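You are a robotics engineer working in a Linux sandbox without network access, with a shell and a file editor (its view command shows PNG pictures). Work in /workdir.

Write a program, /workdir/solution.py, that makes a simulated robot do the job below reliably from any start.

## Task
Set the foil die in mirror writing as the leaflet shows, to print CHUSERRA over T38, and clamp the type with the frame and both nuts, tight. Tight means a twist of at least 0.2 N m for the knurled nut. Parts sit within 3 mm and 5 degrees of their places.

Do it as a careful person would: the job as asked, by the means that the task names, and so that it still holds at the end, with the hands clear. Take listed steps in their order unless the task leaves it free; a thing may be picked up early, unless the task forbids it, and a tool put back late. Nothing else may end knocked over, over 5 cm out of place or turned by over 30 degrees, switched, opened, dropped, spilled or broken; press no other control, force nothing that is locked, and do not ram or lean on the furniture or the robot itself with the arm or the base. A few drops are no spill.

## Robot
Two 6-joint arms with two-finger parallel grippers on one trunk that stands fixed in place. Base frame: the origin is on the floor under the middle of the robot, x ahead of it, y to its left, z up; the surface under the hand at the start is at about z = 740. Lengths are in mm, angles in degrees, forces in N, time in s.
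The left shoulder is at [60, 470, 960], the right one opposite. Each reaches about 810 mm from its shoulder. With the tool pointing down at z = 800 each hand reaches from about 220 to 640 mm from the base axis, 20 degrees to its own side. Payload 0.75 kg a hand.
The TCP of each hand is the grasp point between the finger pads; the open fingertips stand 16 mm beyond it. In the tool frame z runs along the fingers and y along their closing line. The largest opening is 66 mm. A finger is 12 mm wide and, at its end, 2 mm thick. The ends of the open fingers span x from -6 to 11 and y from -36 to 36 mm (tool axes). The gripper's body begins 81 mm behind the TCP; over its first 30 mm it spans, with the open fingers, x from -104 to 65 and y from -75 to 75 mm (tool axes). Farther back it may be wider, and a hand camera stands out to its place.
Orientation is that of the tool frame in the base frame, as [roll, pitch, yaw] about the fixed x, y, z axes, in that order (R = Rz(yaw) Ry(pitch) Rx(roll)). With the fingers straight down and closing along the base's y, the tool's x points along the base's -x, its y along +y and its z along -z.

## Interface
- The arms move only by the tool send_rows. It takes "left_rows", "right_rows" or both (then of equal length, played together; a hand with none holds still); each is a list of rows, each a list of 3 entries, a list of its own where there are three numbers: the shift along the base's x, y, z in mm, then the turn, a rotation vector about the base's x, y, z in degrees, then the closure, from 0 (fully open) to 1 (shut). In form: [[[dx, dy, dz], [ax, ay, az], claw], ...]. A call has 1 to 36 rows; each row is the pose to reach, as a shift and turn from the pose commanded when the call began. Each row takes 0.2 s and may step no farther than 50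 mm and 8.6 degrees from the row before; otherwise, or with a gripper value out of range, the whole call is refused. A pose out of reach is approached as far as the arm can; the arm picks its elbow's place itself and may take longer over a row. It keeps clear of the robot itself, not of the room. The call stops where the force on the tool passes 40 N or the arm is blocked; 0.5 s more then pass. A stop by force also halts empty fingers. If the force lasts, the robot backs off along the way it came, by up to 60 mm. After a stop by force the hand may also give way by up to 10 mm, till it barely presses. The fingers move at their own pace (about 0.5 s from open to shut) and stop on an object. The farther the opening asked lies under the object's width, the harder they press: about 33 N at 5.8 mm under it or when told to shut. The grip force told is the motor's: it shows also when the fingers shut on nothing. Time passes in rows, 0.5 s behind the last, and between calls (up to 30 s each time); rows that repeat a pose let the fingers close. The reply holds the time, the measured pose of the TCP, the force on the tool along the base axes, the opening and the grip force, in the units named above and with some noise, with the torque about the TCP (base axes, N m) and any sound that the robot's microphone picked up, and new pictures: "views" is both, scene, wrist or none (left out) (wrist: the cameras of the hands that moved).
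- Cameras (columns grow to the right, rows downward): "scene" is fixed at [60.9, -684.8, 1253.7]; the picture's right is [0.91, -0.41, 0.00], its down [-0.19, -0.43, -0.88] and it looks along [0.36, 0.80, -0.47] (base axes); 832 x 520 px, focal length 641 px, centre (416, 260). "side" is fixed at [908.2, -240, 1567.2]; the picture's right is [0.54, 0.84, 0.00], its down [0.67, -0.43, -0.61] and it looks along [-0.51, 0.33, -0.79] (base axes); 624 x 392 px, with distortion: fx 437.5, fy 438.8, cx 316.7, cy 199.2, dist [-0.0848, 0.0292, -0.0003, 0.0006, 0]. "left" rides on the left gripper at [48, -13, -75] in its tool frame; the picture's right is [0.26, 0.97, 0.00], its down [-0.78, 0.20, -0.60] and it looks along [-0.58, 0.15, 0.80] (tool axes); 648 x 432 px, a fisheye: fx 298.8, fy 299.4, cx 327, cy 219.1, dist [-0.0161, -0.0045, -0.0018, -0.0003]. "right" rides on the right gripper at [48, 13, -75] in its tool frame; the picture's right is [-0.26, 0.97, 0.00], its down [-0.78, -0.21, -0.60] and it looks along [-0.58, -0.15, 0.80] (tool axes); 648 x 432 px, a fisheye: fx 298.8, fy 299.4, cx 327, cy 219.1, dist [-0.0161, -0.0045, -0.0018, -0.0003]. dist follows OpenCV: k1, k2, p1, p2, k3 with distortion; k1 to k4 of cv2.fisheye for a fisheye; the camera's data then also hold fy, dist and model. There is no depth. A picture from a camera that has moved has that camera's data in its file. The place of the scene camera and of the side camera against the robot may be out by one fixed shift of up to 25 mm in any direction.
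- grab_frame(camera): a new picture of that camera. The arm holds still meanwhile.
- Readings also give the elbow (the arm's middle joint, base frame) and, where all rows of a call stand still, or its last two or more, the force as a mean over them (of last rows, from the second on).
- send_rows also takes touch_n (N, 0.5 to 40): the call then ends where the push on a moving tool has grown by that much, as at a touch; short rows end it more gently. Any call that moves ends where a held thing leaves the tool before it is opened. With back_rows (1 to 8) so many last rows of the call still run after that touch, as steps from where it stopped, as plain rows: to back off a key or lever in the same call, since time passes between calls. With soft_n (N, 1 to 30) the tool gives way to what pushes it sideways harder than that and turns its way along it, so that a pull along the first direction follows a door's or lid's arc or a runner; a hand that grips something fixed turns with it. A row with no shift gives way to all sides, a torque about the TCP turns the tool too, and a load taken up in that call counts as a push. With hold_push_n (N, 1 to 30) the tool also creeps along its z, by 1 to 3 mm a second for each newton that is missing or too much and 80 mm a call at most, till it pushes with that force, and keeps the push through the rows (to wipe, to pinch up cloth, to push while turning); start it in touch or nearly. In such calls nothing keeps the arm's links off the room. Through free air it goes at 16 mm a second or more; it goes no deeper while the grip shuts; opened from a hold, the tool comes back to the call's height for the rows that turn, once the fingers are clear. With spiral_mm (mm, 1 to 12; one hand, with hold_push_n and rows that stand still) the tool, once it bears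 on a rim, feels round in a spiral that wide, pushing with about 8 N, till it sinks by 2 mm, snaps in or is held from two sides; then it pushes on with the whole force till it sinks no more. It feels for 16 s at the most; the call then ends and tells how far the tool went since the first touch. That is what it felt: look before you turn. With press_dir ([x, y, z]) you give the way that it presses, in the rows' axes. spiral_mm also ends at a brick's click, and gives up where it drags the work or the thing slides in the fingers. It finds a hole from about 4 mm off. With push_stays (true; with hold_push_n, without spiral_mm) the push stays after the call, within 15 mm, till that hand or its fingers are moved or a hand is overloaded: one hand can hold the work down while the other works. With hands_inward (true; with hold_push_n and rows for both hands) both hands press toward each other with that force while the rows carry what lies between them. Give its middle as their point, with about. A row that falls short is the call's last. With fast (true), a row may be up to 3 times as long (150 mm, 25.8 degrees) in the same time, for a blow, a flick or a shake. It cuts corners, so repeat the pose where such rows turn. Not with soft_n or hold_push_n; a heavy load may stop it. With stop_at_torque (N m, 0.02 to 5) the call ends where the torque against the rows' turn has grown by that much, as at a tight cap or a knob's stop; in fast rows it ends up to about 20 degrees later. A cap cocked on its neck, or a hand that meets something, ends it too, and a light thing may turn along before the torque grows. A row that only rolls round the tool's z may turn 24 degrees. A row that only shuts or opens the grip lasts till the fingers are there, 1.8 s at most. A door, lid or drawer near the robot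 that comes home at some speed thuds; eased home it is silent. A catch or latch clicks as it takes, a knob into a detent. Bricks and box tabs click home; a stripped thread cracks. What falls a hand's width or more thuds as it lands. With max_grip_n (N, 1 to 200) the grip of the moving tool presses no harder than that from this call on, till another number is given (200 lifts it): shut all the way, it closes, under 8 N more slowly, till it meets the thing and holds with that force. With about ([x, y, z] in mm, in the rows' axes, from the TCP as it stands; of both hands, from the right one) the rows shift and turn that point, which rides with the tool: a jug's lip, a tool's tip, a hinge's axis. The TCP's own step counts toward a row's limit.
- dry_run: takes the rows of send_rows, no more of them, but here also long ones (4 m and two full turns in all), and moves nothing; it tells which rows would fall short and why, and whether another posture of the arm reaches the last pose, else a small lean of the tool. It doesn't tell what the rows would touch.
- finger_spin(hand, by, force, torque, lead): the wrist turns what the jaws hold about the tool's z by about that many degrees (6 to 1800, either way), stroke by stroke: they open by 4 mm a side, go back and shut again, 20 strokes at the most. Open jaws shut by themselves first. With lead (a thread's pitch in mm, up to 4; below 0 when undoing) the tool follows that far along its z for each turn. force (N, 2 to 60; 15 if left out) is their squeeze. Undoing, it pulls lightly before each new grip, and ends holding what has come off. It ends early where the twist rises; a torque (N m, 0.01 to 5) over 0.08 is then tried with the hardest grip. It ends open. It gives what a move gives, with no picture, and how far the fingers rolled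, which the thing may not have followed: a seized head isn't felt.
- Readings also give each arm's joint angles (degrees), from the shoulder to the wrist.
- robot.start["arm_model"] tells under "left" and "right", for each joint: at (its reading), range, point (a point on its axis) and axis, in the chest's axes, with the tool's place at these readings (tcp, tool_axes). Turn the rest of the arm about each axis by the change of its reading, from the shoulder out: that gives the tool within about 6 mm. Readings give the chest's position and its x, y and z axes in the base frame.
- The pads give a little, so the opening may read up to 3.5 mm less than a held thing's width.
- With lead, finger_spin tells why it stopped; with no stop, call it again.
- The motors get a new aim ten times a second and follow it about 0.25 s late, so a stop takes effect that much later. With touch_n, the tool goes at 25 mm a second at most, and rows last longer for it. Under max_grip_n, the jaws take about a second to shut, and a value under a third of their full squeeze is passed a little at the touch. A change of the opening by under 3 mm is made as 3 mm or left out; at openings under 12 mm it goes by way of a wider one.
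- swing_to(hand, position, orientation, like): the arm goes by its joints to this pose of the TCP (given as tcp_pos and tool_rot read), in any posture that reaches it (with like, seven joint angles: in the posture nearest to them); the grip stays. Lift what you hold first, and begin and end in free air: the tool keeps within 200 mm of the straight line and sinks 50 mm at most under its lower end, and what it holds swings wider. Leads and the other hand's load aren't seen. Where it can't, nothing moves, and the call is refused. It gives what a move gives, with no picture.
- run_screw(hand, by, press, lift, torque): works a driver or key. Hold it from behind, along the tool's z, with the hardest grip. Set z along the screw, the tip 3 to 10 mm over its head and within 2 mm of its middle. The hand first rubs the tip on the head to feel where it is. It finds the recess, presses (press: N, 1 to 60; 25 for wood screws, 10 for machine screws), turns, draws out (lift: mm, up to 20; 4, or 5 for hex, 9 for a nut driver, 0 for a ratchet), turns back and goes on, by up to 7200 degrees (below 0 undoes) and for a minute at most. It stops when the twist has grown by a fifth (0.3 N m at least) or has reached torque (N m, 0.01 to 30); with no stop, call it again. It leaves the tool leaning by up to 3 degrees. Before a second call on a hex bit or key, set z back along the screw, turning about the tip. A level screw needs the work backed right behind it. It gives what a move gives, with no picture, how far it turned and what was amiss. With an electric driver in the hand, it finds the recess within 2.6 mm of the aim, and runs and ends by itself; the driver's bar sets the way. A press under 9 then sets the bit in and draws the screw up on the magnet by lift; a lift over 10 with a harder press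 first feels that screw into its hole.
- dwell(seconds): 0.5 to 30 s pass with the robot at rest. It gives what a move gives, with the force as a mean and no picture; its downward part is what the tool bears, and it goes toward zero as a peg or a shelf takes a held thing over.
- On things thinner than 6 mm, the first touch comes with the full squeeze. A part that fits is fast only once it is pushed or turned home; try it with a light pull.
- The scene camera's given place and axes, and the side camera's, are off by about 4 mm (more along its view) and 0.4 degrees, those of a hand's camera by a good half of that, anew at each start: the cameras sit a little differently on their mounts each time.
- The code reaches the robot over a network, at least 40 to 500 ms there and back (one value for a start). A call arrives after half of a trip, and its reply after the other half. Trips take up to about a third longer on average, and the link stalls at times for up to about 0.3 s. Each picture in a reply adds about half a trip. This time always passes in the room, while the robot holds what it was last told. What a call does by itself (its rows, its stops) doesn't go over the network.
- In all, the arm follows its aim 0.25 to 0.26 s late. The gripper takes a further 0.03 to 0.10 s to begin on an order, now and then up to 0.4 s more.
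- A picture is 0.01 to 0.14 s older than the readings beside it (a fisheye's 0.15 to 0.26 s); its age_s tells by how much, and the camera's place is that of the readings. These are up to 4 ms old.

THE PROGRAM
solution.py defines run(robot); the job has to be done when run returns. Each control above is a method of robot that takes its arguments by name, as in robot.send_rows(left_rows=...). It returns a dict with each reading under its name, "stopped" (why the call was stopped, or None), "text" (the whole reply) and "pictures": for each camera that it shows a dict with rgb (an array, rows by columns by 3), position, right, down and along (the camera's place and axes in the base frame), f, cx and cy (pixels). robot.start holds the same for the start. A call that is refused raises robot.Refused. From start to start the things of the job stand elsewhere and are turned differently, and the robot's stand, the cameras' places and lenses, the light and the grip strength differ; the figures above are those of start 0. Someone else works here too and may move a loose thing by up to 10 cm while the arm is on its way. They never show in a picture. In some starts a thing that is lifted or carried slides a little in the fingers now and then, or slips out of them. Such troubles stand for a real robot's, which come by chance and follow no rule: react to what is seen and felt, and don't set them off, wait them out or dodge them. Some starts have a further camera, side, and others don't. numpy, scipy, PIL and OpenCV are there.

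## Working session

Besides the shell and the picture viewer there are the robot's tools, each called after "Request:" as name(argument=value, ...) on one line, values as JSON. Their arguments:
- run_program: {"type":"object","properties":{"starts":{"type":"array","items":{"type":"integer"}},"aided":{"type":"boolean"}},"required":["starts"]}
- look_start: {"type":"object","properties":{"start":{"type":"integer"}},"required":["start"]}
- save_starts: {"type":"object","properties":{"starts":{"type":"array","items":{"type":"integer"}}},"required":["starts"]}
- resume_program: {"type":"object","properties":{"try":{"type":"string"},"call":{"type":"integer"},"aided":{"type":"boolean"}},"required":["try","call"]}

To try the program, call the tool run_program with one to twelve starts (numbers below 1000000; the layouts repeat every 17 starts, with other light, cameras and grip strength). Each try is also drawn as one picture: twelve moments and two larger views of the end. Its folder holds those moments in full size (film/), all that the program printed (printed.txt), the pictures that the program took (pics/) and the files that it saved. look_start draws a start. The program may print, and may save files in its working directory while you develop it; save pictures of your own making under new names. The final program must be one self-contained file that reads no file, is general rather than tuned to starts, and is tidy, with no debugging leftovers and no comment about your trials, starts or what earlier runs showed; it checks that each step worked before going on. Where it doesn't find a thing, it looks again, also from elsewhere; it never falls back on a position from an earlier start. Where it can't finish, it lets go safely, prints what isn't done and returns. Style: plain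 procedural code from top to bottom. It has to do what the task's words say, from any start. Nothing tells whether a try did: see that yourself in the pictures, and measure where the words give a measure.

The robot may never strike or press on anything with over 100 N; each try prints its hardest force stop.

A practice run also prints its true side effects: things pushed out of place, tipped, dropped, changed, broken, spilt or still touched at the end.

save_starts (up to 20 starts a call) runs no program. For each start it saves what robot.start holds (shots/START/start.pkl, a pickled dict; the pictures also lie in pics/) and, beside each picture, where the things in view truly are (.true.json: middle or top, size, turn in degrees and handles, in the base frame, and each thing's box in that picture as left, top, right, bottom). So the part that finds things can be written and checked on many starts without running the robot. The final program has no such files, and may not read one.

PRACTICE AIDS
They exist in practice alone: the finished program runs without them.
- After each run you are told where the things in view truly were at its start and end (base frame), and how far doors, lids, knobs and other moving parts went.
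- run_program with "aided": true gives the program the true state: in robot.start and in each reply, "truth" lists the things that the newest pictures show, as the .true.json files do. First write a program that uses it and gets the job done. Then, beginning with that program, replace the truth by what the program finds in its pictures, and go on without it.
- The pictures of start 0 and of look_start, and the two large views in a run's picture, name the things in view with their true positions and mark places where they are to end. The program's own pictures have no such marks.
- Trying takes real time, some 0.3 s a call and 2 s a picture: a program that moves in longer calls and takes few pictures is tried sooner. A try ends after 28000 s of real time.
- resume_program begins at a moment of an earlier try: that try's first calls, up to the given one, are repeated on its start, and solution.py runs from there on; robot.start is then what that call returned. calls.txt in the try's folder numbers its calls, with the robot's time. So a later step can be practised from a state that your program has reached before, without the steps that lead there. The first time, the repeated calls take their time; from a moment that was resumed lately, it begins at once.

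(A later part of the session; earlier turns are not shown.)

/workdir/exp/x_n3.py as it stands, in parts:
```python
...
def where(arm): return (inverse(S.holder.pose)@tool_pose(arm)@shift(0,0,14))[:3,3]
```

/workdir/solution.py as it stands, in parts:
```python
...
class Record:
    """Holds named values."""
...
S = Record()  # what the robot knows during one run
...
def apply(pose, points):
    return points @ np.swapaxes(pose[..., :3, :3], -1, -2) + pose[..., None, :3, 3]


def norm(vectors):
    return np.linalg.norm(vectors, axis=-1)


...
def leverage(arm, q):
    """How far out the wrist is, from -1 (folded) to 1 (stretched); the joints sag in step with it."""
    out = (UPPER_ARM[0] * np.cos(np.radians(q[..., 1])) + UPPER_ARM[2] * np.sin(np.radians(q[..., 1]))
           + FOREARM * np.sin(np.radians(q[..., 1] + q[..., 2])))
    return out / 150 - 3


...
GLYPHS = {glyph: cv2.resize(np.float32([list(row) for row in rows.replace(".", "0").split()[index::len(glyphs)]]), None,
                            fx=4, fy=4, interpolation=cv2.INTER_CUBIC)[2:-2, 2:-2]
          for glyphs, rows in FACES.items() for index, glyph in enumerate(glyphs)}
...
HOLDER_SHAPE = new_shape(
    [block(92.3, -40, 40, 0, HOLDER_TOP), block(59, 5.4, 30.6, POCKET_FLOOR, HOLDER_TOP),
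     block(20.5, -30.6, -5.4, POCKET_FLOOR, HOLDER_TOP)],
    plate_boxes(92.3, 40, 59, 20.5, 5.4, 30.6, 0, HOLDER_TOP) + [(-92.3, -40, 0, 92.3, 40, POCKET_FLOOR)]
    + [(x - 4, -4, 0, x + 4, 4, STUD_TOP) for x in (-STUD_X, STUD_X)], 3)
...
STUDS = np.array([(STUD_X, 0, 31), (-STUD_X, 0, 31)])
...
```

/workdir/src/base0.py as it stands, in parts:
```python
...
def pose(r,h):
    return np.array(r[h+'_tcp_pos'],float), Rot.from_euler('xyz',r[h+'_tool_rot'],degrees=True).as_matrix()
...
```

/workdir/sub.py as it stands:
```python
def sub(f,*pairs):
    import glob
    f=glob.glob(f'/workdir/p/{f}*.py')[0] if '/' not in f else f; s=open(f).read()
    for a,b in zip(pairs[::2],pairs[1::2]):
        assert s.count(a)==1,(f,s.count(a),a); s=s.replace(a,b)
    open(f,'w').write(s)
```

```bash
cd /workdir && grep -n "leverage" p/*.py && awk 'length>140 {print FILENAME": "FNR": "length}' p/*.py && cat build.sh
```

```text
p/20_arm.py:35:def leverage(arm, q):
p/30_motion.py:11:    out = leverage(arm, q)
p/45_shapes.py: 124: 141
p/55_find.py: 194: 145
p/55_find.py: 218: 141
p/55_find.py: 251: 143
p/60_calibrate.py: 6: 141
p/62_room.py: 86: 143
p/80_holder.py: 47: 143
# build.sh [dev tail extra] ; no args -> clean build
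cat p/*.py > solution.py
if [ -n "$1" ]; then python3 - "$@" <<'PY'
import sys
t=open('exp/spy.py').read().replace("exec(open('/workdir/exp/traces.py').read()) if 0 else None\n","").replace('TRACES\n',open('exp/traces.py').read()+''.join(open(f).read() for f in sys.argv[1:] if f!='dev'))
open('solution.py','a').write(t)
PY
fi
python3 -c "import ast;ast.parse(open('solution.py').read())"
```

```bash
cd /workdir && sed -n 25,55p p/20_arm.py && sed -n 1,25p p/30_motion.py && for s in "45_shapes 124" "55_find 194" "55_find 218" "55_find 251" "60_calibrate 6" "62_room 86" "80_holder 47"; do set -- $s; echo "-- $1:$2"; sed -n "$(($2-1)),$(($2+1))p" p/$1.py; done
```

```text
    shoulder = np.degrees(np.arctan2(norm(centre[..., :2]), centre[..., 2]) - bend
                          - np.arccos(np.clip((upper**2 + span**2 - FOREARM**2) / (2 * upper * span), -1, 1)))
    elbow = 180 + np.degrees(bend - np.arccos((upper**2 + FOREARM**2 - span**2) / (2 * upper * FOREARM)))
    rest = turn(Y, 90 - shoulder - elbow) @ turn(Z, -waist) @ tool @ turn(Y, -90)
    roll = np.degrees(np.arctan2(rest[..., 1, 0], -rest[..., 2, 0]))
    pitch = np.degrees(np.arccos(np.clip(rest[..., 0, 0], -1, 1)))
    spin = np.degrees(np.arctan2(rest[..., 0, 1], rest[..., 0, 2]))
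    return np.stack([-arm.side * waist, shoulder, elbow, -arm.side * roll, pitch, -arm.side * spin], -1)


def leverage(arm, q):
    """How far out the wrist is, from -1 (folded) to 1 (stretched); the joints sag in step with it."""
    out = (UPPER_ARM[0] * np.cos(np.radians(q[..., 1])) + UPPER_ARM[2] * np.sin(np.radians(q[..., 1]))
           + FOREARM * np.sin(np.radians(q[..., 1] + q[..., 2])))
    return out / 150 - 3


def true_pose(arm, q):
    """Where the tool really is at these readings: the joints and the shoulder's place are off by the arm's errors."""
    return shift(*arm.error[6:]) @ forward(arm, q + arm.error[:6])


def joints_for(arm, tool):
    """The joint readings at which the tool truly has this pose."""
    return backward(arm, shift(*-arm.error[6:]) @ tool) - arm.error[:6]


def read_joints(arm):
    pose = shift(*S.reply[arm.name + "_tcp_pos"])
    pose[:3, :3] = Rotation.from_euler("xyz", S.reply[arm.name + "_tool_rot"], degrees=True).as_matrix()
    return backward(arm, pose)
# ---------------------------------------------------------------- motion

WIDEST = 66.0
REACH = 578.0  # from the shoulder to the wrist
UP = np.array([0, 0, 1.0])
GENTLE, FIRM = 10, 200  # limits of the grip in N; a part that slips out of a gentle grip is not flung away


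def lag(arm, q):
    """How far the soft joints rest from their aim when they arrive in their present directions."""
    out = leverage(arm, q)
    sag = np.array([0, 1.19 + 0.54 * out, 0.44 + 0.1 * out, 0, -0.07, 0])
    friction = np.array([0.15, 1.08 + 0.24 * out, 0.43, 0.17, 0.26, 0.15])
    return sag + arm.bias.mean(0) + arm.direction * ((arm.bias[1] - arm.bias[0]) / 2 - friction)


def restart(arm):
    """Takes the arm's present pose as the one that it was sent to."""
    arm.aim = arm.farthest = read_joints(arm)
    arm.goal = tool_pose(arm)


def lose_track():
    """A stop sets the motors of both arms to new aims, which are known only roughly."""
    for arm in S.arms:
-- 45_shapes:124
            area = np.prod(((high - low) / cells)[axis == 0])
            patches += [np.r_[low + (high - low) * (middle + axis * side / 2), axis * side * area] for middle in middles for side in (-1, 1)]
    patches = np.array(patches)
-- 55_find:194
    unsure = np.where(view.bright < 75, 0, np.where(view.bright > 235, -0.4, -1))
    off_mat = cv2.morphologyEx(np.float32(np.maximum(view.brass, unsure)), cv2.MORPH_CLOSE, cv2.getStructuringElement(cv2.MORPH_ELLIPSE, (9, 9)))
    view.solid = np.float16(np.where(mat, np.maximum(view.brass, np.clip((-view.blue - 0.26) / 0.1, -1, 1)), off_mat) * view.clear)
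-- 55_find:218
        (area,), (cover,) = covered(views, kind, pose)
        found.append((area, Record(kind=kind, shape=shape, pose=pose[0], glyph=None, seat=None, examined=False, tipped=tipped, cover=cover)))
    found = sorted(found, key=lambda entry: -entry[0])
-- 55_find:251
            for flip in (0, 2):
                _, score, _, (column, row) = cv2.minMaxLoc(cv2.matchTemplate(face, np.rot90(GLYPHS[glyph], flip).copy(), cv2.TM_CCOEFF_NORMED))
                if score > scores.get((glyph, flip), [-1])[0]:
-- 60_calibrate:6
ERROR_MODES[3, 0], ERROR_MODES[4, 6] = -0.75, 5.5
FINGER_EDGES = np.array([[(6.5, 0.2, 16.4), (-1.9, 0.2, 16.4)], [(8, 3.2, 16.4), (16.3, 19.7, -24)], [(-1.9, 0.2, 16.4), (-20.8, 5.4, -37)]])

-- 62_room:86
        wide = np.min(np.broadcast_arrays(wide, headroom(room.wide, way_in, BODY_POINTS), headroom(room.roomy, way_in, knuckles)), 0)
    cost[which] += np.where((tight > 0.7) & (wide > 5), np.clip(2.5 - tight, 0, 2) / 2 + (roomy < 0.7) + np.maximum(15 - wide, 0) / 10, np.inf)
    return cost
-- 80_holder:47
        raise Unfinished("no place where the holder is in reach")
    cost = norm(apply(poses, STUDS) - apply(S.holder.pose, STUDS)).mean(1) + 2 * np.maximum(overhang(HOLDER_SHAPE.boxes.reshape(-1, 3)) + 8, 0)
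    cost += 2 * np.abs((inverse(S.holder.pose) @ poses)[:, 0, 3])
```

```bash
cd /workdir && cat sub.py && rm -rf p_old11 && cp -r p p_old11 && python3 - <<'E'
from sub import sub
sub('20','def leverage(arm, q):','def leverage(q):')
sub('30','leverage(arm, q)','leverage(q)')
sub('45','''            patches += [np.r_[low + (high - low) * (middle + axis * side / 2), axis * side * area] for middle in middles for side in (-1, 1)]''',
'''            patches += [np.r_[low + (high - low) * (middle + axis * side / 2), axis * side * area]
                        for middle in middles for side in (-1, 1)]''')
sub('55','''    off_mat = cv2.morphologyEx(np.float32(np.maximum(view.brass, unsure)), cv2.MORPH_CLOSE, cv2.getStructuringElement(cv2.MORPH_ELLIPSE, (9, 9)))''',
'''    disc = cv2.getStructuringElement(cv2.MORPH_ELLIPSE, (9, 9))
    off_mat = cv2.morphologyEx(np.float32(np.maximum(view.brass, unsure)), cv2.MORPH_CLOSE, disc)''',
'''        found.append((area, Record(kind=kind, shape=shape, pose=pose[0], glyph=None, seat=None, examined=False, tipped=tipped, cover=cover)))''',
'''        found.append((area, Record(kind=kind, shape=shape, pose=pose[0], glyph=None, seat=None, examined=False,
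                                   tipped=tipped, cover=cover)))''',
'''                _, score, _, (column, row) = cv2.minMaxLoc(cv2.matchTemplate(face, np.rot90(GLYPHS[glyph], flip).copy(), cv2.TM_CCOEFF_NORMED))''',
'''                template = np.rot90(GLYPHS[glyph], flip).copy()
                _, score, _, (column, row) = cv2.minMaxLoc(cv2.matchTemplate(face, template, cv2.TM_CCOEFF_NORMED))''')
sub('60','''FINGER_EDGES = np.array([[(6.5, 0.2, 16.4), (-1.9, 0.2, 16.4)], [(8, 3.2, 16.4), (16.3, 19.7, -24)], [(-1.9, 0.2, 16.4), (-20.8, 5.4, -37)]])''',
'''FINGER_EDGES = np.array([[(6.5, 0.2, 16.4), (-1.9, 0.2, 16.4)], [(8, 3.2, 16.4), (16.3, 19.7, -24)],
                         [(-1.9, 0.2, 16.4), (-20.8, 5.4, -37)]])''')
sub('62','''    cost[which] += np.where((tight > 0.7) & (wide > 5), np.clip(2.5 - tight, 0, 2) / 2 + (roomy < 0.7) + np.maximum(15 - wide, 0) / 10, np.inf)''',
'''    closeness = np.clip(2.5 - tight, 0, 2) / 2 + (roomy < 0.7) + np.maximum(15 - wide, 0) / 10
    cost[which] += np.where((tight > 0.7) & (wide > 5), closeness, np.inf)''')
sub('80','''    cost = norm(apply(poses, STUDS) - apply(S.holder.pose, STUDS)).mean(1) + 2 * np.maximum(overhang(HOLDER_SHAPE.boxes.reshape(-1, 3)) + 8, 0)''',
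'''    cost = norm(apply(poses, STUDS) - apply(S.holder.pose, STUDS)).mean(1)
    cost += 2 * np.maximum(overhang(HOLDER_SHAPE.boxes.reshape(-1, 3)) + 8, 0)''')
E
diff -r p p_old11; sed -n 186,200p p/55_find.py; sed -n 238,262p p/55_find.py; sed -n 70,90p p/62_room.py; bash build.sh; wc -l solution.py; python3 -m pyflakes solution.py 2>&1 | head
```

```text
def sub(f,*pairs):
    import glob
    f=glob.glob(f'/workdir/p/{f}*.py')[0] if '/' not in f else f; s=open(f).read()
    for a,b in zip(pairs[::2],pairs[1::2]):
        assert s.count(a)==1,(f,s.count(a),a); s=s.replace(a,b)
    open(f,'w').write(s)
diff -r p/20_arm.py p_old11/20_arm.py
35c35
< def leverage(q):
---
> def leverage(arm, q):
diff -r p/30_motion.py p_old11/30_motion.py
11c11
<     out = leverage(q)
---
>     out = leverage(arm, q)
diff -r p/45_shapes.py p_old11/45_shapes.py
124,125c124
<             patches += [np.r_[low + (high - low) * (middle + axis * side / 2), axis * side * area]
<                         for middle in middles for side in (-1, 1)]
---
>             patches += [np.r_[low + (high - low) * (middle + axis * side / 2), axis * side * area] for middle in middles for side in (-1, 1)]
diff -r p/55_find.py p_old11/55_find.py
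194,195c194
<     disc = cv2.getStructuringElement(cv2.MORPH_ELLIPSE, (9, 9))
<     off_mat = cv2.morphologyEx(np.float32(np.maximum(view.brass, unsure)), cv2.MORPH_CLOSE, disc)
---
>     off_mat = cv2.morphologyEx(np.float32(np.maximum(view.brass, unsure)), cv2.MORPH_CLOSE, cv2.getStructuringElement(cv2.MORPH_ELLIPSE, (9, 9)))
219,220c218
<         found.append((area, Record(kind=kind, shape=shape, pose=pose[0], glyph=None, seat=None, examined=False,
<                                    tipped=tipped, cover=cover)))
---
>         found.append((area, Record(kind=kind, shape=shape, pose=pose[0], glyph=None, seat=None, examined=False, tipped=tipped, cover=cover)))
253,254c251
<                 template = np.rot90(GLYPHS[glyph], flip).copy()
<                 _, score, _, (column, row) = cv2.minMaxLoc(cv2.matchTemplate(face, template, cv2.TM_CCOEFF_NORMED))
---
>                 _, score, _, (column, row) = cv2.minMaxLoc(cv2.matchTemplate(face, np.rot90(GLYPHS[glyph], flip).copy(), cv2.TM_CCOEFF_NORMED))
diff -r p/60_calibrate.py p_old11/60_calibrate.py
6,7c6
< FINGER_EDGES = np.array([[(6.5, 0.2, 16.4), (-1.9, 0.2, 16.4)], [(8, 3.2, 16.4), (16.3, 19.7, -24)],
<                          [(-1.9, 0.2, 16.4), (-20.8, 5.4, -37)]])
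---
> FINGER_EDGES = np.array([[(6.5, 0.2, 16.4), (-1.9, 0.2, 16.4)], [(8, 3.2, 16.4), (16.3, 19.7, -24)], [(-1.9, 0.2, 16.4), (-20.8, 5.4, -37)]])
diff -r p/62_room.py p_old11/62_room.py
86,87c86
<     closeness = np.clip(2.5 - tight, 0, 2) / 2 + (roomy < 0.7) + np.maximum(15 - wide, 0) / 10
<     cost[which] += np.where((tight > 0.7) & (wide > 5), closeness, np.inf)
---
>     cost[which] += np.where((tight > 0.7) & (wide > 5), np.clip(2.5 - tight, 0, 2) / 2 + (roomy < 0.7) + np.maximum(15 - wide, 0) / 10, np.inf)
diff -r p/80_holder.py p_old11/80_holder.py
47,48c47
<     cost = norm(apply(poses, STUDS) - apply(S.holder.pose, STUDS)).mean(1)
<     cost += 2 * np.maximum(overhang(HOLDER_SHAPE.boxes.reshape(-1, 3)) + 8, 0)
---
>     cost = norm(apply(poses, STUDS) - apply(S.holder.pose, STUDS)).mean(1) + 2 * np.maximum(overhang(HOLDER_SHAPE.boxes.reshape(-1, 3)) + 8, 0)

def mark_solids(view):
    """Rates each pixel from -1 to 1 as part of a type or nut: it is brass, or it hides the mat. Black and white say little."""
    rows, columns = np.indices(view.brass.shape)[:, 1::3, 1::3]
    floor, low, high = (ground(at_height(view, np.dstack([columns, rows]), height)) for height in (MAT, MAT + 10, MAT + HOLDER_TOP))
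    mat = cv2.erode(np.uint8((floor == MAT) & (low <= MAT) & (high <= MAT)), np.ones((3, 3)))
    mat = cv2.resize(mat, view.brass.shape[::-1], interpolation=cv2.INTER_NEAREST) > 0
    unsure = np.where(view.bright < 75, 0, np.where(view.bright > 235, -0.4, -1))
    disc = cv2.getStructuringElement(cv2.MORPH_ELLIPSE, (9, 9))
    off_mat = cv2.morphologyEx(np.float32(np.maximum(view.brass, unsure)), cv2.MORPH_CLOSE, disc)
    view.solid = np.float16(np.where(mat, np.maximum(view.brass, np.clip((-view.blue - 0.26) / 0.1, -1, 1)), off_mat) * view.clear)


def find_body(views, spot, further_views):
    """The type or nut, standing, lying or leaning on the mat's edge, that suits the brass at a spot best."""
    if body.tipped and lean(body.pose) < 15:
        body.tipped, body.pose = False, levelled(body.pose, ground(place(body)[None])[0])
    return refit(body, views[:3], FREE if body.tipped else [0.01, 0.01, 8, 3, 3, 0.2], (4, 3, 2, 2), pivot=place(body))


def match_face(guess, view, glyphs, reach=12):
    """The glyph that a type near a pose shows best: how well, by how much better than the next, which, and the type's pose."""
    x, y = np.meshgrid(np.arange(0.125 - reach, reach, 0.25), -np.arange(0.125 - reach, reach, 0.25))
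    scores = {}
    for yaw in (-8, -6, -4, -2, 0, 2, 4, 6, 8):
        pose = guess @ turn(Z, yaw)
        points = apply(pose, np.dstack([x, y, np.full(x.shape, TYPE_HEIGHT)]))
        face = sample(view.rgb, project(view, points))[..., :2].mean(2)
        for glyph in glyphs:
            for flip in (0, 2):
                template = np.rot90(GLYPHS[glyph], flip).copy()
                _, score, _, (column, row) = cv2.minMaxLoc(cv2.matchTemplate(face, template, cv2.TM_CCOEFF_NORMED))
                if score > scores.get((glyph, flip), [-1])[0]:
                    height, width = GLYPHS[glyph].shape
                    middle = shift((column + width / 2) / 4 - reach, reach - (row + height / 2) / 4, 0)
                    scores[glyph, flip] = score, pose @ middle @ turn(Z, 90 * flip)
    (glyph, _), (score, pose) = max(scores.items(), key=lambda entry: entry[1][0])
    return score, score - max([entry[0] for (other, _), entry in scores.items() if other != glyph], default=0), glyph, pose



def effort(arm, tools, widths, room):
    """How awkward tool poses are for an arm; infinite where it cannot get there or the hand would hit something."""
    tilt, span = 180 - lean(tools), norm(wrist(arm, tools) - arm.error[6:])
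    cost = np.where((tilt < 56) & (span < REACH), (tilt / 30) ** 2 + (np.maximum(span - 550, 0) / 30) ** 2, np.inf)
    which = np.isfinite(cost)
    _, shoulder, elbow, roll, pitch, spin = np.abs(joints_for(arm, tools[which]).T)
    usable = (shoulder < 66) & (elbow < 160) & (roll < 100) & (pitch > 20) & (pitch < 116) & (spin < 163)
    cost[which] += np.where(usable, (spin / 170) ** 4 + np.maximum(35 - pitch, 0) / 15, np.inf)
    which = np.isfinite(cost)
    tools, widths = tools[which], np.broadcast_to(widths, cost.shape)[which]
    fingers, knuckles = spread(FINGER_POINTS, widths), spread(KNUCKLE_POINTS, widths)
    tight, roomy, wide = np.inf, headroom(room.roomy, tools, fingers), np.inf
    for way_in in (tools, tools @ shift(0, 0, -18)):
        tight = np.minimum(tight, headroom(room.tight, way_in, fingers))
        wide = np.min(np.broadcast_arrays(wide, headroom(room.wide, way_in, BODY_POINTS), headroom(room.roomy, way_in, knuckles)), 0)
    closeness = np.clip(2.5 - tight, 0, 2) / 2 + (roomy < 0.7) + np.maximum(15 - wide, 0) / 10
    cost[which] += np.where((tight > 0.7) & (wide > 5), closeness, np.inf)
    return cost


2215 solution.py
python3.13: No module named pyflakes
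```

```bash
cd /workdir && cat p/*.py | cmp - solution.py && echo "clean build" && grep -nE "truth|open\(|pickle|imwrite|np\.save|np\.load|import " solution.py; grep -nE "print\(" solution.py; awk 'length>140' solution.py | wc -l; python3 -c "import solution; print(solution.run)"; ls runs | tail -3
```

```text
clean build
5:from contextlib import suppress
6:from itertools import chain
8:import cv2
9:import numpy as np
10:from scipy.optimize import least_squares
11:from scipy.spatial.transform import Rotation
2211:        print(f"Not done: {S.task} and all that follows ({trouble}).")
0
<function run at 0x7f126fa6cb80>
035_start72
035_start73
035_start74
```

Request:
run_program(starts=[109,110,111,112,113,114,115,116,117,118,119,120], aided=false)

```text
start 109: the program ran to its end; ended at 2272 s after 936 calls; force stops 0; side effects: none; picture: runs/036_start109/film.png
truly, at the start (base frame, mm): type holder middle [380.0, 68.0, 768.0], turned -90.0 degrees; letter c type middle [276.0, -97.0, 762.0], turned -80.0 degrees; letter h type middle [466.0, 57.0, 762.0], turned -69.0 degrees; letter u type middle [419.0, -139.0, 762.0], turned -10.0 degrees; letter s type middle [457.0, -15.0, 762.0], turned 82.0 degrees; letter e type middle [304.0, 96.0, 762.0], turned -173.0 degrees; letter r type middle [312.0, 15.0, 762.0], turned 58.0 degrees; letter r type middle [517.0, 253.0, 758.0], turned -77.0 degrees; letter a type middle [270.0, -152.0, 762.0], turned 66.0 degrees; letter t type middle [480.0, -240.0, 762.0], turned -71.0 degrees; figure three type middle [278.0, 171.0, 762.0], turned 139.0 degrees; figure eight type middle [420.0, -227.0, 762.0], turned 4.0 degrees; clamp frame middle [437.0, 378.0, 752.0], turned -4.0 degrees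; knurled nut middle [486.0, -70.0, 753.0], turned -15.0 degrees; knurled nut middle [370.0, -197.0, 753.0], turned -57.0 degrees; figure six type middle [364.0, -77.0, 762.0], turned -90.0 degrees
truly, at the end (base frame, mm): type holder middle [379.0, 67.0, 768.0], turned -91.0 degrees; letter c type middle [396.0, 16.0, 775.0], turned -91.0 degrees; letter h type middle [396.0, 31.0, 775.0], turned -91.0 degrees; letter u type middle [397.0, 46.0, 775.0], turned -91.0 degrees; letter s type middle [397.0, 60.0, 775.0], turned -91.0 degrees; letter e type middle [397.0, 74.0, 775.0], turned -91.0 degrees; letter r type middle [398.0, 89.0, 775.0], turned -90.0 degrees; letter r type middle [398.0, 103.0, 775.0], turned -91.0 degrees; letter a type middle [398.0, 118.0, 775.0], turned -91.0 degrees; letter t type middle [361.0, 55.0, 775.0], turned -91.0 degrees; figure three type middle [361.0, 68.0, 775.0], turned -91.0 degrees; figure eight type middle [362.0, 81.0, 775.0], turned -91.0 degrees; clamp frame middle [380.0, 67.0, 773.0], turned -91.0 degrees; knurled nut middle [378.0, -8.0, 782.0], turned -124.0 degrees; knurled nut middle [381.0, 142.0, 782.0], turned 20.0 degrees; letter o type middle [366.0, 307.0, 762.0], turned -90.0 degrees

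start 110: the program ran to its end; ended at 2978 s after 802 calls; force stops 0; side effects: none; picture: runs/036_start110/film.png
truly, at the start (base frame, mm): type holder middle [433.0, 77.0, 768.0], turned -90.0 degrees; letter c type middle [521.0, 123.0, 762.0], turned 43.0 degrees; letter h type middle [340.0, 415.0, 748.0], turned -78.0 degrees; letter u type middle [467.0, -43.0, 762.0], turned 152.0 degrees; letter s type middle [325.0, 158.0, 762.0], turned 23.0 degrees; letter e type middle [333.0, 202.0, 762.0], turned 16.0 degrees; letter r type middle [334.0, -224.0, 762.0], turned -70.0 degrees; letter r type middle [584.0, 356.0, 747.0], turned 31.0 degrees; letter a type middle [531.0, -229.0, 762.0], turned -77.0 degrees; letter t type middle [351.0, 103.0, 762.0], turned 113.0 degrees; figure three type middle [577.0, 166.0, 746.0], turned 37.0 degrees; figure eight type middle [470.0, -132.0, 762.0], turned -23.0 degrees; clamp frame middle [507.0, 292.0, 752.0], turned -90.0 degrees; knurled nut middle [440.0, 218.0, 753.0], turned -173.0 degrees; knurled nut middle [539.0, -147.0, 753.0], turned -132.0 degrees; letter b type middle [352.0, 269.0, 762.0], turned -90.0 degrees
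truly, at the end (base frame, mm): type holder middle [397.0, 81.0, 768.0], turned -117.0 degrees; letter c type middle [390.0, 27.0, 775.0], turned -117.0 degrees; letter h type middle [397.0, 41.0, 775.0], turned -117.0 degrees; letter u type middle [403.0, 54.0, 775.0], turned -117.0 degrees; letter s type middle [410.0, 66.0, 775.0], turned -117.0 degrees; letter e type middle [415.0, 78.0, 775.0], turned -117.0 degrees; letter r type middle [421.0, 90.0, 775.0], turned -117.0 degrees; letter r type middle [428.0, 103.0, 775.0], turned -117.0 degrees; letter a type middle [435.0, 118.0, 775.0], turned -117.0 degrees; letter t type middle [136.0, -156.0, 53.0], turned 119.0 degrees; figure three type middle [439.0, 269.0, 762.0], turned 90.0 degrees; figure eight type middle [470.0, -132.0, 762.0], turned -23.0 degrees; clamp frame middle [507.0, 292.0, 752.0], turned -90.0 degrees; knurled nut middle [440.0, 218.0, 753.0], turned -173.0 degrees; knurled nut middle [539.0, -147.0, 753.0], turned -132.0 degrees; letter o type middle [417.0, 316.0, 762.0], turned -90.0 degrees
Not done: setting type T and all that follows (the part was not found).

start 111: the program ran to its end; ended at 3219 s after 874 calls; force stops 0; side effects: none; picture: runs/036_start111/film.png
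truly, at the start (base frame, mm): type holder middle [487.0, 80.0, 768.0], turned -90.0 degrees; letter c type middle [462.0, -210.0, 762.0], turned 141.0 degrees; letter h type middle [417.0, 238.0, 762.0], turned -96.0 degrees; letter u type middle [381.0, -122.0, 762.0], turned 10.0 degrees; letter s type middle [572.0, 207.0, 762.0], turned -23.0 degrees; letter e type middle [416.0, 128.0, 762.0], turned 2.0 degrees; letter r type middle [515.0, -263.0, 747.0], turned -152.0 degrees; letter r type middle [581.0, 398.0, 762.0], turned 100.0 degrees; letter a type middle [583.0, -60.0, 762.0], turned -26.0 degrees; letter t type middle [420.0, 35.0, 762.0], turned 151.0 degrees; figure three type middle [421.0, 354.0, 762.0], turned 85.0 degrees; figure eight type middle [587.0, -261.0, 746.0], turned -33.0 degrees; clamp frame middle [601.0, 307.0, 752.0], turned -22.0 degrees; knurled nut middle [378.0, 122.0, 753.0], turned -160.0 degrees; knurled nut middle [472.0, -254.0, 745.0], turned 173.0 degrees; letter b type middle [407.0, 272.0, 762.0], turned -90.0 degrees
truly, at the end (base frame, mm): type holder middle [447.0, 97.0, 768.0], turned -122.0 degrees; letter c type middle [435.0, 44.0, 775.0], turned -122.0 degrees; letter h type middle [443.0, 56.0, 775.0], turned -122.0 degrees; letter u type middle [506.0, -112.0, 768.0], turned -176.0 degrees; letter s type middle [505.0, -111.0, 754.0], turned -176.0 degrees; letter e type middle [465.0, 92.0, 775.0], turned -122.0 degrees; letter r type middle [481.0, 118.0, 775.0], turned -122.0 degrees; letter r type middle [473.0, 106.0, 775.0], turned -123.0 degrees; letter a type middle [489.0, 131.0, 775.0], turned -122.0 degrees; letter t type middle [424.0, 95.0, 775.0], turned -122.0 degrees; figure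 three type middle [492.0, 223.0, 762.0], turned -30.0 degrees; figure eight type middle [444.0, 223.0, 762.0], turned -60.0 degrees; clamp frame middle [503.0, 75.0, 764.0], turned -122.0 degrees; knurled nut middle [378.0, 122.0, 753.0], turned -160.0 degrees; knurled nut middle [472.0, -254.0, 745.0], turned 173.0 degrees; letter b type middle [407.0, 272.0, 762.0], turned -90.0 degrees
Not done: lining up the type and putting on the frame and all that follows (the frame was not found).

start 112: the program ran to its end; ended at 2341 s after 925 calls; force stops 0; side effects: none; picture: runs/036_start112/film.png
truly, at the start (base frame, mm): type holder middle [387.0, -70.0, 768.0], turned -90.0 degrees; letter c type middle [461.0, -339.0, 762.0], turned 26.0 degrees; letter h type middle [328.0, 94.0, 762.0], turned -90.0 degrees; letter u type middle [460.0, -96.0, 762.0], turned 135.0 degrees; letter s type middle [462.0, -164.0, 762.0], turned 40.0 degrees; letter e type middle [350.0, 224.0, 762.0], turned -50.0 degrees; letter r type middle [374.0, -260.0, 762.0], turned 120.0 degrees; letter r type middle [510.0, -12.0, 762.0], turned 51.0 degrees; letter a type middle [294.0, -206.0, 762.0], turned -2.0 degrees; letter t type middle [312.0, -270.0, 762.0], turned -172.0 degrees; figure three type middle [405.0, 178.0, 762.0], turned -171.0 degrees; figure eight type middle [454.0, 23.0, 762.0], turned -119.0 degrees; clamp frame middle [507.0, 209.0, 752.0], turned -122.0 degrees; knurled nut middle [284.0, -39.0, 753.0], turned 128.0 degrees; knurled nut middle [442.0, -279.0, 753.0], turned 115.0 degrees; letter b type middle [307.0, 122.0, 762.0], turned -90.0 degrees
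truly, at the end (base frame, mm): type holder middle [386.0, -67.0, 768.0], turned -90.0 degrees; letter c type middle [404.0, -118.0, 775.0], turned -90.0 degrees; letter h type middle [404.0, -103.0, 775.0], turned -90.0 degrees; letter u type middle [404.0, -88.0, 775.0], turned -90.0 degrees; letter s type middle [404.0, -75.0, 775.0], turned -90.0 degrees; letter e type middle [404.0, -62.0, 775.0], turned -90.0 degrees; letter r type middle [404.0, -33.0, 775.0], turned -90.0 degrees; letter r type middle [404.0, -48.0, 775.0], turned -90.0 degrees; letter a type middle [404.0, -19.0, 775.0], turned -90.0 degrees; letter t type middle [368.0, -80.0, 775.0], turned -90.0 degrees; figure three type middle [368.0, -67.0, 775.0], turned -90.0 degrees; figure eight type middle [368.0, -55.0, 775.0], turned -90.0 degrees; clamp frame middle [386.0, -68.0, 773.0], turned -90.0 degrees; knurled nut middle [386.0, 8.0, 782.0], turned 159.0 degrees; knurled nut middle [385.0, -142.0, 782.0], turned -5.0 degrees; figure six type middle [372.0, -215.0, 762.0], turned -90.0 degrees

start 113: the program ran to its end; ended at 2679 s after 1035 calls; force stops 0; side effects: none; picture: runs/036_start113/film.png
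truly, at the start (base frame, mm): type holder middle [509.0, -27.0, 768.0], turned 149.0 degrees; letter c type middle [505.0, -191.0, 762.0], turned -149.0 degrees; letter h type middle [586.0, 130.0, 762.0], turned -120.0 degrees; letter u type middle [465.0, 134.0, 762.0], turned 31.0 degrees; letter s type middle [401.0, 292.0, 762.0], turned 36.0 degrees; letter e type middle [368.0, -20.0, 762.0], turned -32.0 degrees; letter r type middle [400.0, 160.0, 762.0], turned -88.0 degrees; letter r type middle [637.0, 85.0, 750.0], turned 82.0 degrees; letter a type middle [502.0, -303.0, 762.0], turned 21.0 degrees; letter t type middle [480.0, -271.0, 762.0], turned 59.0 degrees; figure three type middle [405.0, 101.0, 762.0], turned -84.0 degrees; figure eight type middle [371.0, -263.0, 762.0], turned -30.0 degrees; clamp frame middle [535.0, 296.0, 752.0], turned -91.0 degrees; knurled nut middle [408.0, -161.0, 753.0], turned 128.0 degrees; knurled nut middle [550.0, -275.0, 753.0], turned 129.0 degrees; letter b type middle [401.0, 204.0, 762.0], turned -90.0 degrees
truly, at the end (base frame, mm): type holder middle [430.0, -12.0, 768.0], turned 114.0 degrees; letter c type middle [392.0, 28.0, 775.0], turned 113.0 degrees; letter h type middle [398.0, 14.0, 775.0], turned 113.0 degrees; letter u type middle [405.0, 0.0, 775.0], turned 113.0 degrees; letter s type middle [410.0, -13.0, 775.0], turned 114.0 degrees; letter e type middle [416.0, -26.0, 775.0], turned 113.0 degrees; letter r type middle [422.0, -39.0, 775.0], turned 114.0 degrees; letter r type middle [428.0, -53.0, 775.0], turned 114.0 degrees; letter a type middle [434.0, -66.0, 775.0], turned 114.0 degrees; letter t type middle [441.0, 6.0, 775.0], turned 114.0 degrees; figure three type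 middle [446.0, -6.0, 775.0], turned 114.0 degrees; figure eight type middle [452.0, -17.0, 775.0], turned 113.0 degrees; clamp frame middle [429.0, -12.0, 773.0], turned 114.0 degrees; knurled nut middle [400.0, 57.0, 782.0], turned -71.0 degrees; knurled nut middle [460.0, -81.0, 782.0], turned 141.0 degrees; letter o type middle [466.0, 251.0, 762.0], turned -90.0 degrees

start 114: the program ran to its end; ended at 2767 s after 1097 calls; force stops 0; side effects: none; picture: runs/036_start114/film.png
truly, at the start (base frame, mm): type holder middle [505.0, 40.0, 768.0], turned 112.0 degrees; letter c type middle [502.0, -252.0, 762.0], turned 133.0 degrees; letter h type middle [361.0, 254.0, 758.0], turned -71.0 degrees; letter u type middle [395.0, 30.0, 762.0], turned 153.0 degrees; letter s type middle [624.0, 205.0, 754.0], turned -3.0 degrees; letter e type middle [387.0, -70.0, 762.0], turned 57.0 degrees; letter r type middle [410.0, -217.0, 762.0], turned -33.0 degrees; letter r type middle [394.0, 116.0, 762.0], turned -51.0 degrees; letter a type middle [375.0, -258.0, 762.0], turned -118.0 degrees; letter t type middle [556.0, -202.0, 762.0], turned 22.0 degrees; figure three type middle [488.0, 185.0, 762.0], turned 13.0 degrees; figure eight type middle [540.0, -288.0, 762.0], turned 5.0 degrees; clamp frame middle [534.0, 305.0, 752.0], turned -91.0 degrees; knurled nut middle [455.0, -152.0, 753.0], turned -153.0 degrees; knurled nut middle [580.0, -90.0, 753.0], turned 170.0 degrees; letter b type middle [407.0, 222.0, 762.0], turned -90.0 degrees
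truly, at the end (base frame, mm): type holder middle [452.0, 23.0, 768.0], turned 88.0 degrees; letter c type middle [435.0, 75.0, 775.0], turned 88.0 degrees; letter h type middle [435.0, 60.0, 775.0], turned 88.0 degrees; letter u type middle [435.0, 45.0, 775.0], turned 89.0 degrees; letter s type middle [435.0, 30.0, 775.0], turned 88.0 degrees; letter e type middle [434.0, 16.0, 775.0], turned 88.0 degrees; letter r type middle [433.0, -12.0, 775.0], turned 89.0 degrees; letter r type middle [434.0, 2.0, 775.0], turned 88.0 degrees; letter a type middle [433.0, -27.0, 775.0], turned 89.0 degrees; letter t type middle [470.0, 36.0, 775.0], turned 88.0 degrees; figure three type middle [470.0, 23.0, 775.0], turned 88.0 degrees; figure eight type middle [470.0, 11.0, 775.0], turned 88.0 degrees; clamp frame middle [452.0, 24.0, 773.0], turned 88.0 degrees; knurled nut middle [450.0, -52.0, 782.0], turned -63.0 degrees; knurled nut middle [454.0, 98.0, 782.0], turned -40.0 degrees; letter o type middle [472.0, 269.0, 762.0], turned -90.0 degrees

start 115: the program ran to its end; ended at 2799 s after 1066 calls; force stops 0; side effects: none; picture: runs/036_start115/film.png
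truly, at the start (base frame, mm): type holder middle [388.0, 20.0, 768.0], turned -90.0 degrees; letter c type middle [318.0, -50.0, 762.0], turned -73.0 degrees; letter h type middle [505.0, 35.0, 762.0], turned 100.0 degrees; letter u type middle [259.0, 29.0, 747.0], turned -178.0 degrees; letter s type middle [269.0, 195.0, 754.0], turned 4.0 degrees; letter e type middle [444.0, 214.0, 762.0], turned 135.0 degrees; letter r type middle [496.0, 115.0, 762.0], turned 91.0 degrees; letter r type middle [312.0, -98.0, 762.0], turned 97.0 degrees; letter a type middle [455.0, -224.0, 762.0], turned 35.0 degrees; letter t type middle [333.0, -151.0, 762.0], turned -146.0 degrees; figure three type middle [496.0, 78.0, 762.0], turned -9.0 degrees; figure eight type middle [468.0, -298.0, 762.0], turned -70.0 degrees; clamp frame middle [452.0, 337.0, 752.0], turned 93.0 degrees; knurled nut middle [491.0, -40.0, 753.0], turned -136.0 degrees; knurled nut middle [315.0, -196.0, 753.0], turned -35.0 degrees; figure six type middle [372.0, -124.0, 762.0], turned -90.0 degrees
truly, at the end (base frame, mm): type holder middle [387.0, 20.0, 768.0], turned -92.0 degrees; letter c type middle [404.0, -32.0, 775.0], turned -92.0 degrees; letter h type middle [404.0, -17.0, 775.0], turned -92.0 degrees; letter u type middle [405.0, -2.0, 775.0], turned -92.0 degrees; letter s type middle [405.0, 12.0, 775.0], turned -92.0 degrees; letter e type middle [405.0, 25.0, 775.0], turned -92.0 degrees; letter r type middle [406.0, 39.0, 775.0], turned -92.0 degrees; letter r type middle [406.0, 53.0, 775.0], turned -92.0 degrees; letter a type middle [406.0, 68.0, 775.0], turned -92.0 degrees; letter t type middle [369.0, 7.0, 775.0], turned -92.0 degrees; figure three type middle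 [369.0, 20.0, 775.0], turned -92.0 degrees; figure eight type middle [369.0, 32.0, 775.0], turned -92.0 degrees; clamp frame middle [388.0, 19.0, 773.0], turned -92.0 degrees; knurled nut middle [385.0, -55.0, 782.0], turned 121.0 degrees; knurled nut middle [389.0, 94.0, 782.0], turned -99.0 degrees; letter o type middle [375.0, 260.0, 762.0], turned -90.0 degrees

start 116: the program ran to its end; ended at 2945 s after 1145 calls; force stops 0; side effects: none; picture: runs/036_start116/film.png
truly, at the start (base frame, mm): type holder middle [387.0, 30.0, 768.0], turned -90.0 degrees; letter c type middle [330.0, -186.0, 762.0], turned 76.0 degrees; letter h type middle [491.0, 60.0, 762.0], turned 13.0 degrees; letter u type middle [476.0, 23.0, 762.0], turned 90.0 degrees; letter s type middle [433.0, 330.0, 762.0], turned -4.0 degrees; letter e type middle [392.0, 327.0, 762.0], turned 136.0 degrees; letter r type middle [340.0, 166.0, 762.0], turned 37.0 degrees; letter r type middle [481.0, 349.0, 762.0], turned 39.0 degrees; letter a type middle [533.0, -63.0, 747.0], turned -32.0 degrees; letter t type middle [441.0, -324.0, 750.0], turned -166.0 degrees; figure three type middle [305.0, 345.0, 762.0], turned 92.0 degrees; figure eight type middle [462.0, -101.0, 762.0], turned 93.0 degrees; clamp frame middle [518.0, 241.0, 751.0], turned -17.0 degrees; knurled nut middle [309.0, 76.0, 753.0], turned -60.0 degrees; knurled nut middle [336.0, -258.0, 753.0], turned -2.0 degrees; letter b type middle [307.0, 222.0, 762.0], turned -90.0 degrees
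truly, at the end (base frame, mm): type holder middle [387.0, 30.0, 768.0], turned -90.0 degrees; letter c type middle [405.0, -21.0, 775.0], turned -90.0 degrees; letter h type middle [405.0, -6.0, 775.0], turned -90.0 degrees; letter u type middle [405.0, 9.0, 775.0], turned -90.0 degrees; letter s type middle [405.0, 23.0, 775.0], turned -90.0 degrees; letter e type middle [405.0, 38.0, 775.0], turned -90.0 degrees; letter r type middle [405.0, 52.0, 775.0], turned -90.0 degrees; letter r type middle [405.0, 66.0, 775.0], turned -90.0 degrees; letter a type middle [405.0, 81.0, 775.0], turned -90.0 degrees; letter t type middle [369.0, 17.0, 775.0], turned -90.0 degrees; figure three type middle [369.0, 31.0, 775.0], turned -90.0 degrees; figure eight type middle [369.0, 43.0, 775.0], turned -90.0 degrees; clamp frame middle [387.0, 30.0, 773.0], turned -90.0 degrees; knurled nut middle [386.0, -45.0, 782.0], turned -176.0 degrees; knurled nut middle [387.0, 105.0, 782.0], turned -119.0 degrees; letter o type middle [372.0, 269.0, 762.0], turned -90.0 degrees

start 117: the program ran to its end; ended at 2537 s after 979 calls; force stops 0; side effects: none; picture: runs/036_start117/film.png
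truly, at the start (base frame, mm): type holder middle [386.0, 27.0, 768.0], turned -91.0 degrees; letter c type middle [495.0, -42.0, 762.0], turned 35.0 degrees; letter h type middle [340.0, 371.0, 748.0], turned 119.0 degrees; letter u type middle [469.0, -272.0, 762.0], turned -143.0 degrees; letter s type middle [329.0, 147.0, 762.0], turned -49.0 degrees; letter e type middle [388.0, 185.0, 762.0], turned 16.0 degrees; letter r type middle [288.0, -145.0, 762.0], turned -142.0 degrees; letter r type middle [500.0, 80.0, 762.0], turned -146.0 degrees; letter a type middle [286.0, 23.0, 762.0], turned 157.0 degrees; letter t type middle [288.0, -81.0, 762.0], turned 119.0 degrees; figure three type middle [316.0, 80.0, 762.0], turned 115.0 degrees; figure eight type middle [316.0, -219.0, 762.0], turned -110.0 degrees; clamp frame middle [514.0, 263.0, 752.0], turned -142.0 degrees; knurled nut middle [270.0, 92.0, 752.0], turned -93.0 degrees; knurled nut middle [420.0, -217.0, 753.0], turned -163.0 degrees; figure six type middle [369.0, -118.0, 762.0], turned -91.0 degrees
truly, at the end (base frame, mm): type holder middle [386.0, 26.0, 768.0], turned -91.0 degrees; letter c type middle [403.0, -26.0, 775.0], turned -91.0 degrees; letter h type middle [403.0, -11.0, 775.0], turned -91.0 degrees; letter u type middle [403.0, 4.0, 775.0], turned -91.0 degrees; letter s type middle [403.0, 18.0, 775.0], turned -91.0 degrees; letter e type middle [404.0, 31.0, 775.0], turned -91.0 degrees; letter r type middle [404.0, 61.0, 775.0], turned -91.0 degrees; letter r type middle [404.0, 45.0, 775.0], turned -91.0 degrees; letter a type middle [404.0, 76.0, 775.0], turned -91.0 degrees; letter t type middle [368.0, 13.0, 775.0], turned -91.0 degrees; figure three type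 middle [368.0, 26.0, 775.0], turned -91.0 degrees; figure eight type middle [368.0, 39.0, 775.0], turned -91.0 degrees; clamp frame middle [386.0, 25.0, 773.0], turned -91.0 degrees; knurled nut middle [387.0, 101.0, 782.0], turned -95.0 degrees; knurled nut middle [384.0, -49.0, 782.0], turned 55.0 degrees; letter o type middle [373.0, 266.0, 762.0], turned -91.0 degrees

start 118: the program ran to its end; ended at 2045 s after 884 calls; force stops 0; side effects: none; picture: runs/036_start118/film.png
truly, at the start (base frame, mm): type holder middle [385.0, -117.0, 768.0], turned -90.0 degrees; letter c type middle [290.0, -87.0, 762.0], turned -120.0 degrees; letter h type middle [300.0, -196.0, 762.0], turned -120.0 degrees; letter u type middle [501.0, -293.0, 762.0], turned -172.0 degrees; letter s type middle [340.0, 64.0, 762.0], turned -7.0 degrees; letter e type middle [428.0, 5.0, 762.0], turned -172.0 degrees; letter r type middle [499.0, -22.0, 762.0], turned -72.0 degrees; letter r type middle [299.0, 199.0, 762.0], turned -78.0 degrees; letter a type middle [354.0, -401.0, 762.0], turned -47.0 degrees; letter t type middle [453.0, -39.0, 762.0], turned -44.0 degrees; figure three type middle [492.0, 127.0, 762.0], turned 40.0 degrees; figure eight type middle [470.0, -200.0, 762.0], turned -27.0 degrees; clamp frame middle [459.0, 190.0, 752.0], turned -2.0 degrees; knurled nut middle [395.0, -318.0, 753.0], turned -38.0 degrees; knurled nut middle [454.0, -266.0, 753.0], turned -28.0 degrees; figure six type middle [371.0, -262.0, 762.0], turned -90.0 degrees
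truly, at the end (base frame, mm): type holder middle [384.0, -117.0, 768.0], turned -90.0 degrees; letter c type middle [402.0, -169.0, 775.0], turned -90.0 degrees; letter h type middle [402.0, -154.0, 775.0], turned -90.0 degrees; letter u type middle [402.0, -136.0, 775.0], turned -91.0 degrees; letter s type middle [402.0, -122.0, 775.0], turned -90.0 degrees; letter e type middle [402.0, -109.0, 775.0], turned -90.0 degrees; letter r type middle [402.0, -96.0, 775.0], turned -90.0 degrees; letter r type middle [401.0, -81.0, 775.0], turned -90.0 degrees; letter a type middle [401.0, -66.0, 775.0], turned -90.0 degrees; letter t type middle [366.0, -131.0, 775.0], turned -90.0 degrees; figure three type middle [366.0, -118.0, 775.0], turned -90.0 degrees; figure eight type middle [366.0, -105.0, 775.0], turned -90.0 degrees; clamp frame middle [384.0, -118.0, 773.0], turned -90.0 degrees; knurled nut middle [383.0, -42.0, 782.0], turned -28.0 degrees; knurled nut middle [384.0, -192.0, 782.0], turned -156.0 degrees; figure six type middle [371.0, -262.0, 762.0], turned -90.0 degrees

start 119: the program ran to its end; ended at 1807 s after 517 calls; force stops 1, the hardest at 40 N; side effects: none; picture: runs/036_start119/film.png
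truly, at the start (base frame, mm): type holder middle [499.0, 26.0, 768.0], turned 73.0 degrees; letter c type middle [402.0, -249.0, 762.0], turned 116.0 degrees; letter h type middle [331.0, 78.0, 762.0], turned -13.0 degrees; letter u type middle [441.0, 178.0, 762.0], turned -141.0 degrees; letter s type middle [329.0, 163.0, 762.0], turned -17.0 degrees; letter e type middle [367.0, 143.0, 762.0], turned 6.0 degrees; letter r type middle [334.0, 36.0, 762.0], turned 66.0 degrees; letter r type middle [360.0, 322.0, 762.0], turned 28.0 degrees; letter a type middle [495.0, -284.0, 762.0], turned 114.0 degrees; letter t type middle [359.0, -199.0, 762.0], turned 12.0 degrees; figure three type middle [364.0, 95.0, 762.0], turned -19.0 degrees; figure eight type middle [375.0, -118.0, 762.0], turned 135.0 degrees; clamp frame middle [555.0, 270.0, 752.0], turned -177.0 degrees; knurled nut middle [356.0, -53.0, 753.0], turned 12.0 degrees; knurled nut middle [332.0, -286.0, 753.0], turned 110.0 degrees; letter b type middle [357.0, 222.0, 762.0], turned -90.0 degrees
truly, at the end (base frame, mm): type holder middle [448.0, 17.0, 768.0], turned 76.0 degrees; letter c type middle [444.0, 71.0, 775.0], turned 76.0 degrees; letter h type middle [440.0, 57.0, 775.0], turned 76.0 degrees; letter u type middle [436.0, 42.0, 775.0], turned 76.0 degrees; letter s type middle [432.0, 27.0, 775.0], turned 76.0 degrees; letter e type middle [429.0, 14.0, 775.0], turned 76.0 degrees; letter r type middle [425.0, 0.0, 775.0], turned 76.0 degrees; letter r type middle [422.0, -14.0, 775.0], turned 76.0 degrees; letter a type middle [418.0, -28.0, 775.0], turned 76.0 degrees; letter t type middle [469.0, 25.0, 775.0], turned 76.0 degrees; figure three type middle [466.0, 13.0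, 775.0], turned 76.0 degrees; figure eight type middle [463.0, 0.0, 775.0], turned 76.0 degrees; clamp frame middle [447.0, 17.0, 773.0], turned 76.0 degrees; knurled nut middle [467.0, 90.0, 789.0], turned 53.0 degrees; knurled nut middle [433.0, -52.0, 790.0], turned 159.0 degrees; letter o type middle [422.0, 269.0, 762.0], turned -90.0 degrees
Not done: putting on the second nut and all that follows (a part cannot be gripped).

start 120: the program ran to its end; ended at 2719 s after 998 calls; force stops 0; side effects: none; picture: runs/036_start120/film.png
truly, at the start (base frame, mm): type holder middle [486.0, -22.0, 768.0], turned -90.0 degrees; letter c type middle [364.0, 13.0, 754.0], turned 10.0 degrees; letter h type middle [434.0, 218.0, 762.0], turned -180.0 degrees; letter u type middle [414.0, -20.0, 762.0], turned 66.0 degrees; letter s type middle [555.0, 16.0, 762.0], turned -56.0 degrees; letter e type middle [377.0, 131.0, 762.0], turned -110.0 degrees; letter r type middle [377.0, -317.0, 762.0], turned -21.0 degrees; letter r type middle [446.0, 298.0, 762.0], turned 109.0 degrees; letter a type middle [498.0, -354.0, 758.0], turned 153.0 degrees; letter t type middle [446.0, -325.0, 762.0], turned -160.0 degrees; figure three type middle [477.0, 108.0, 762.0], turned -154.0 degrees; figure eight type middle [537.0, -202.0, 762.0], turned -137.0 degrees; clamp frame middle [617.0, 202.0, 751.0], turned 10.0 degrees; knurled nut middle [446.0, -202.0, 753.0], turned -1.0 degrees; knurled nut middle [466.0, -263.0, 753.0], turned -81.0 degrees; letter b type middle [407.0, 170.0, 762.0], turned -90.0 degrees
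truly, at the end (base frame, mm): type holder middle [451.0, -21.0, 768.0], turned -72.0 degrees; letter c type middle [483.0, -64.0, 775.0], turned -72.0 degrees; letter h type middle [479.0, -50.0, 775.0], turned -73.0 degrees; letter u type middle [474.0, -35.0, 775.0], turned -72.0 degrees; letter s type middle [470.0, -22.0, 775.0], turned -72.0 degrees; letter e type middle [466.0, -10.0, 775.0], turned -72.0 degrees; letter r type middle [457.0, 18.0, 775.0], turned -72.0 degrees; letter r type middle [462.0, 4.0, 775.0], turned -72.0 degrees; letter a type middle [453.0, 32.0, 775.0], turned -72.0 degrees; letter t type middle [438.0, -39.0, 775.0], turned -72.0 degrees; figure three type middle [434.0, -26.0, 775.0], turned -73.0 degrees; figure eight type middle [430.0, -15.0, 775.0], turned -73.0 degrees; clamp frame middle [451.0, -21.0, 773.0], turned -73.0 degrees; knurled nut middle [473.0, -92.0, 782.0], turned -75.0 degrees; knurled nut middle [428.0, 51.0, 782.0], turned -84.0 degrees; letter o type middle [472.0, 217.0, 762.0], turned -90.0 degrees
```

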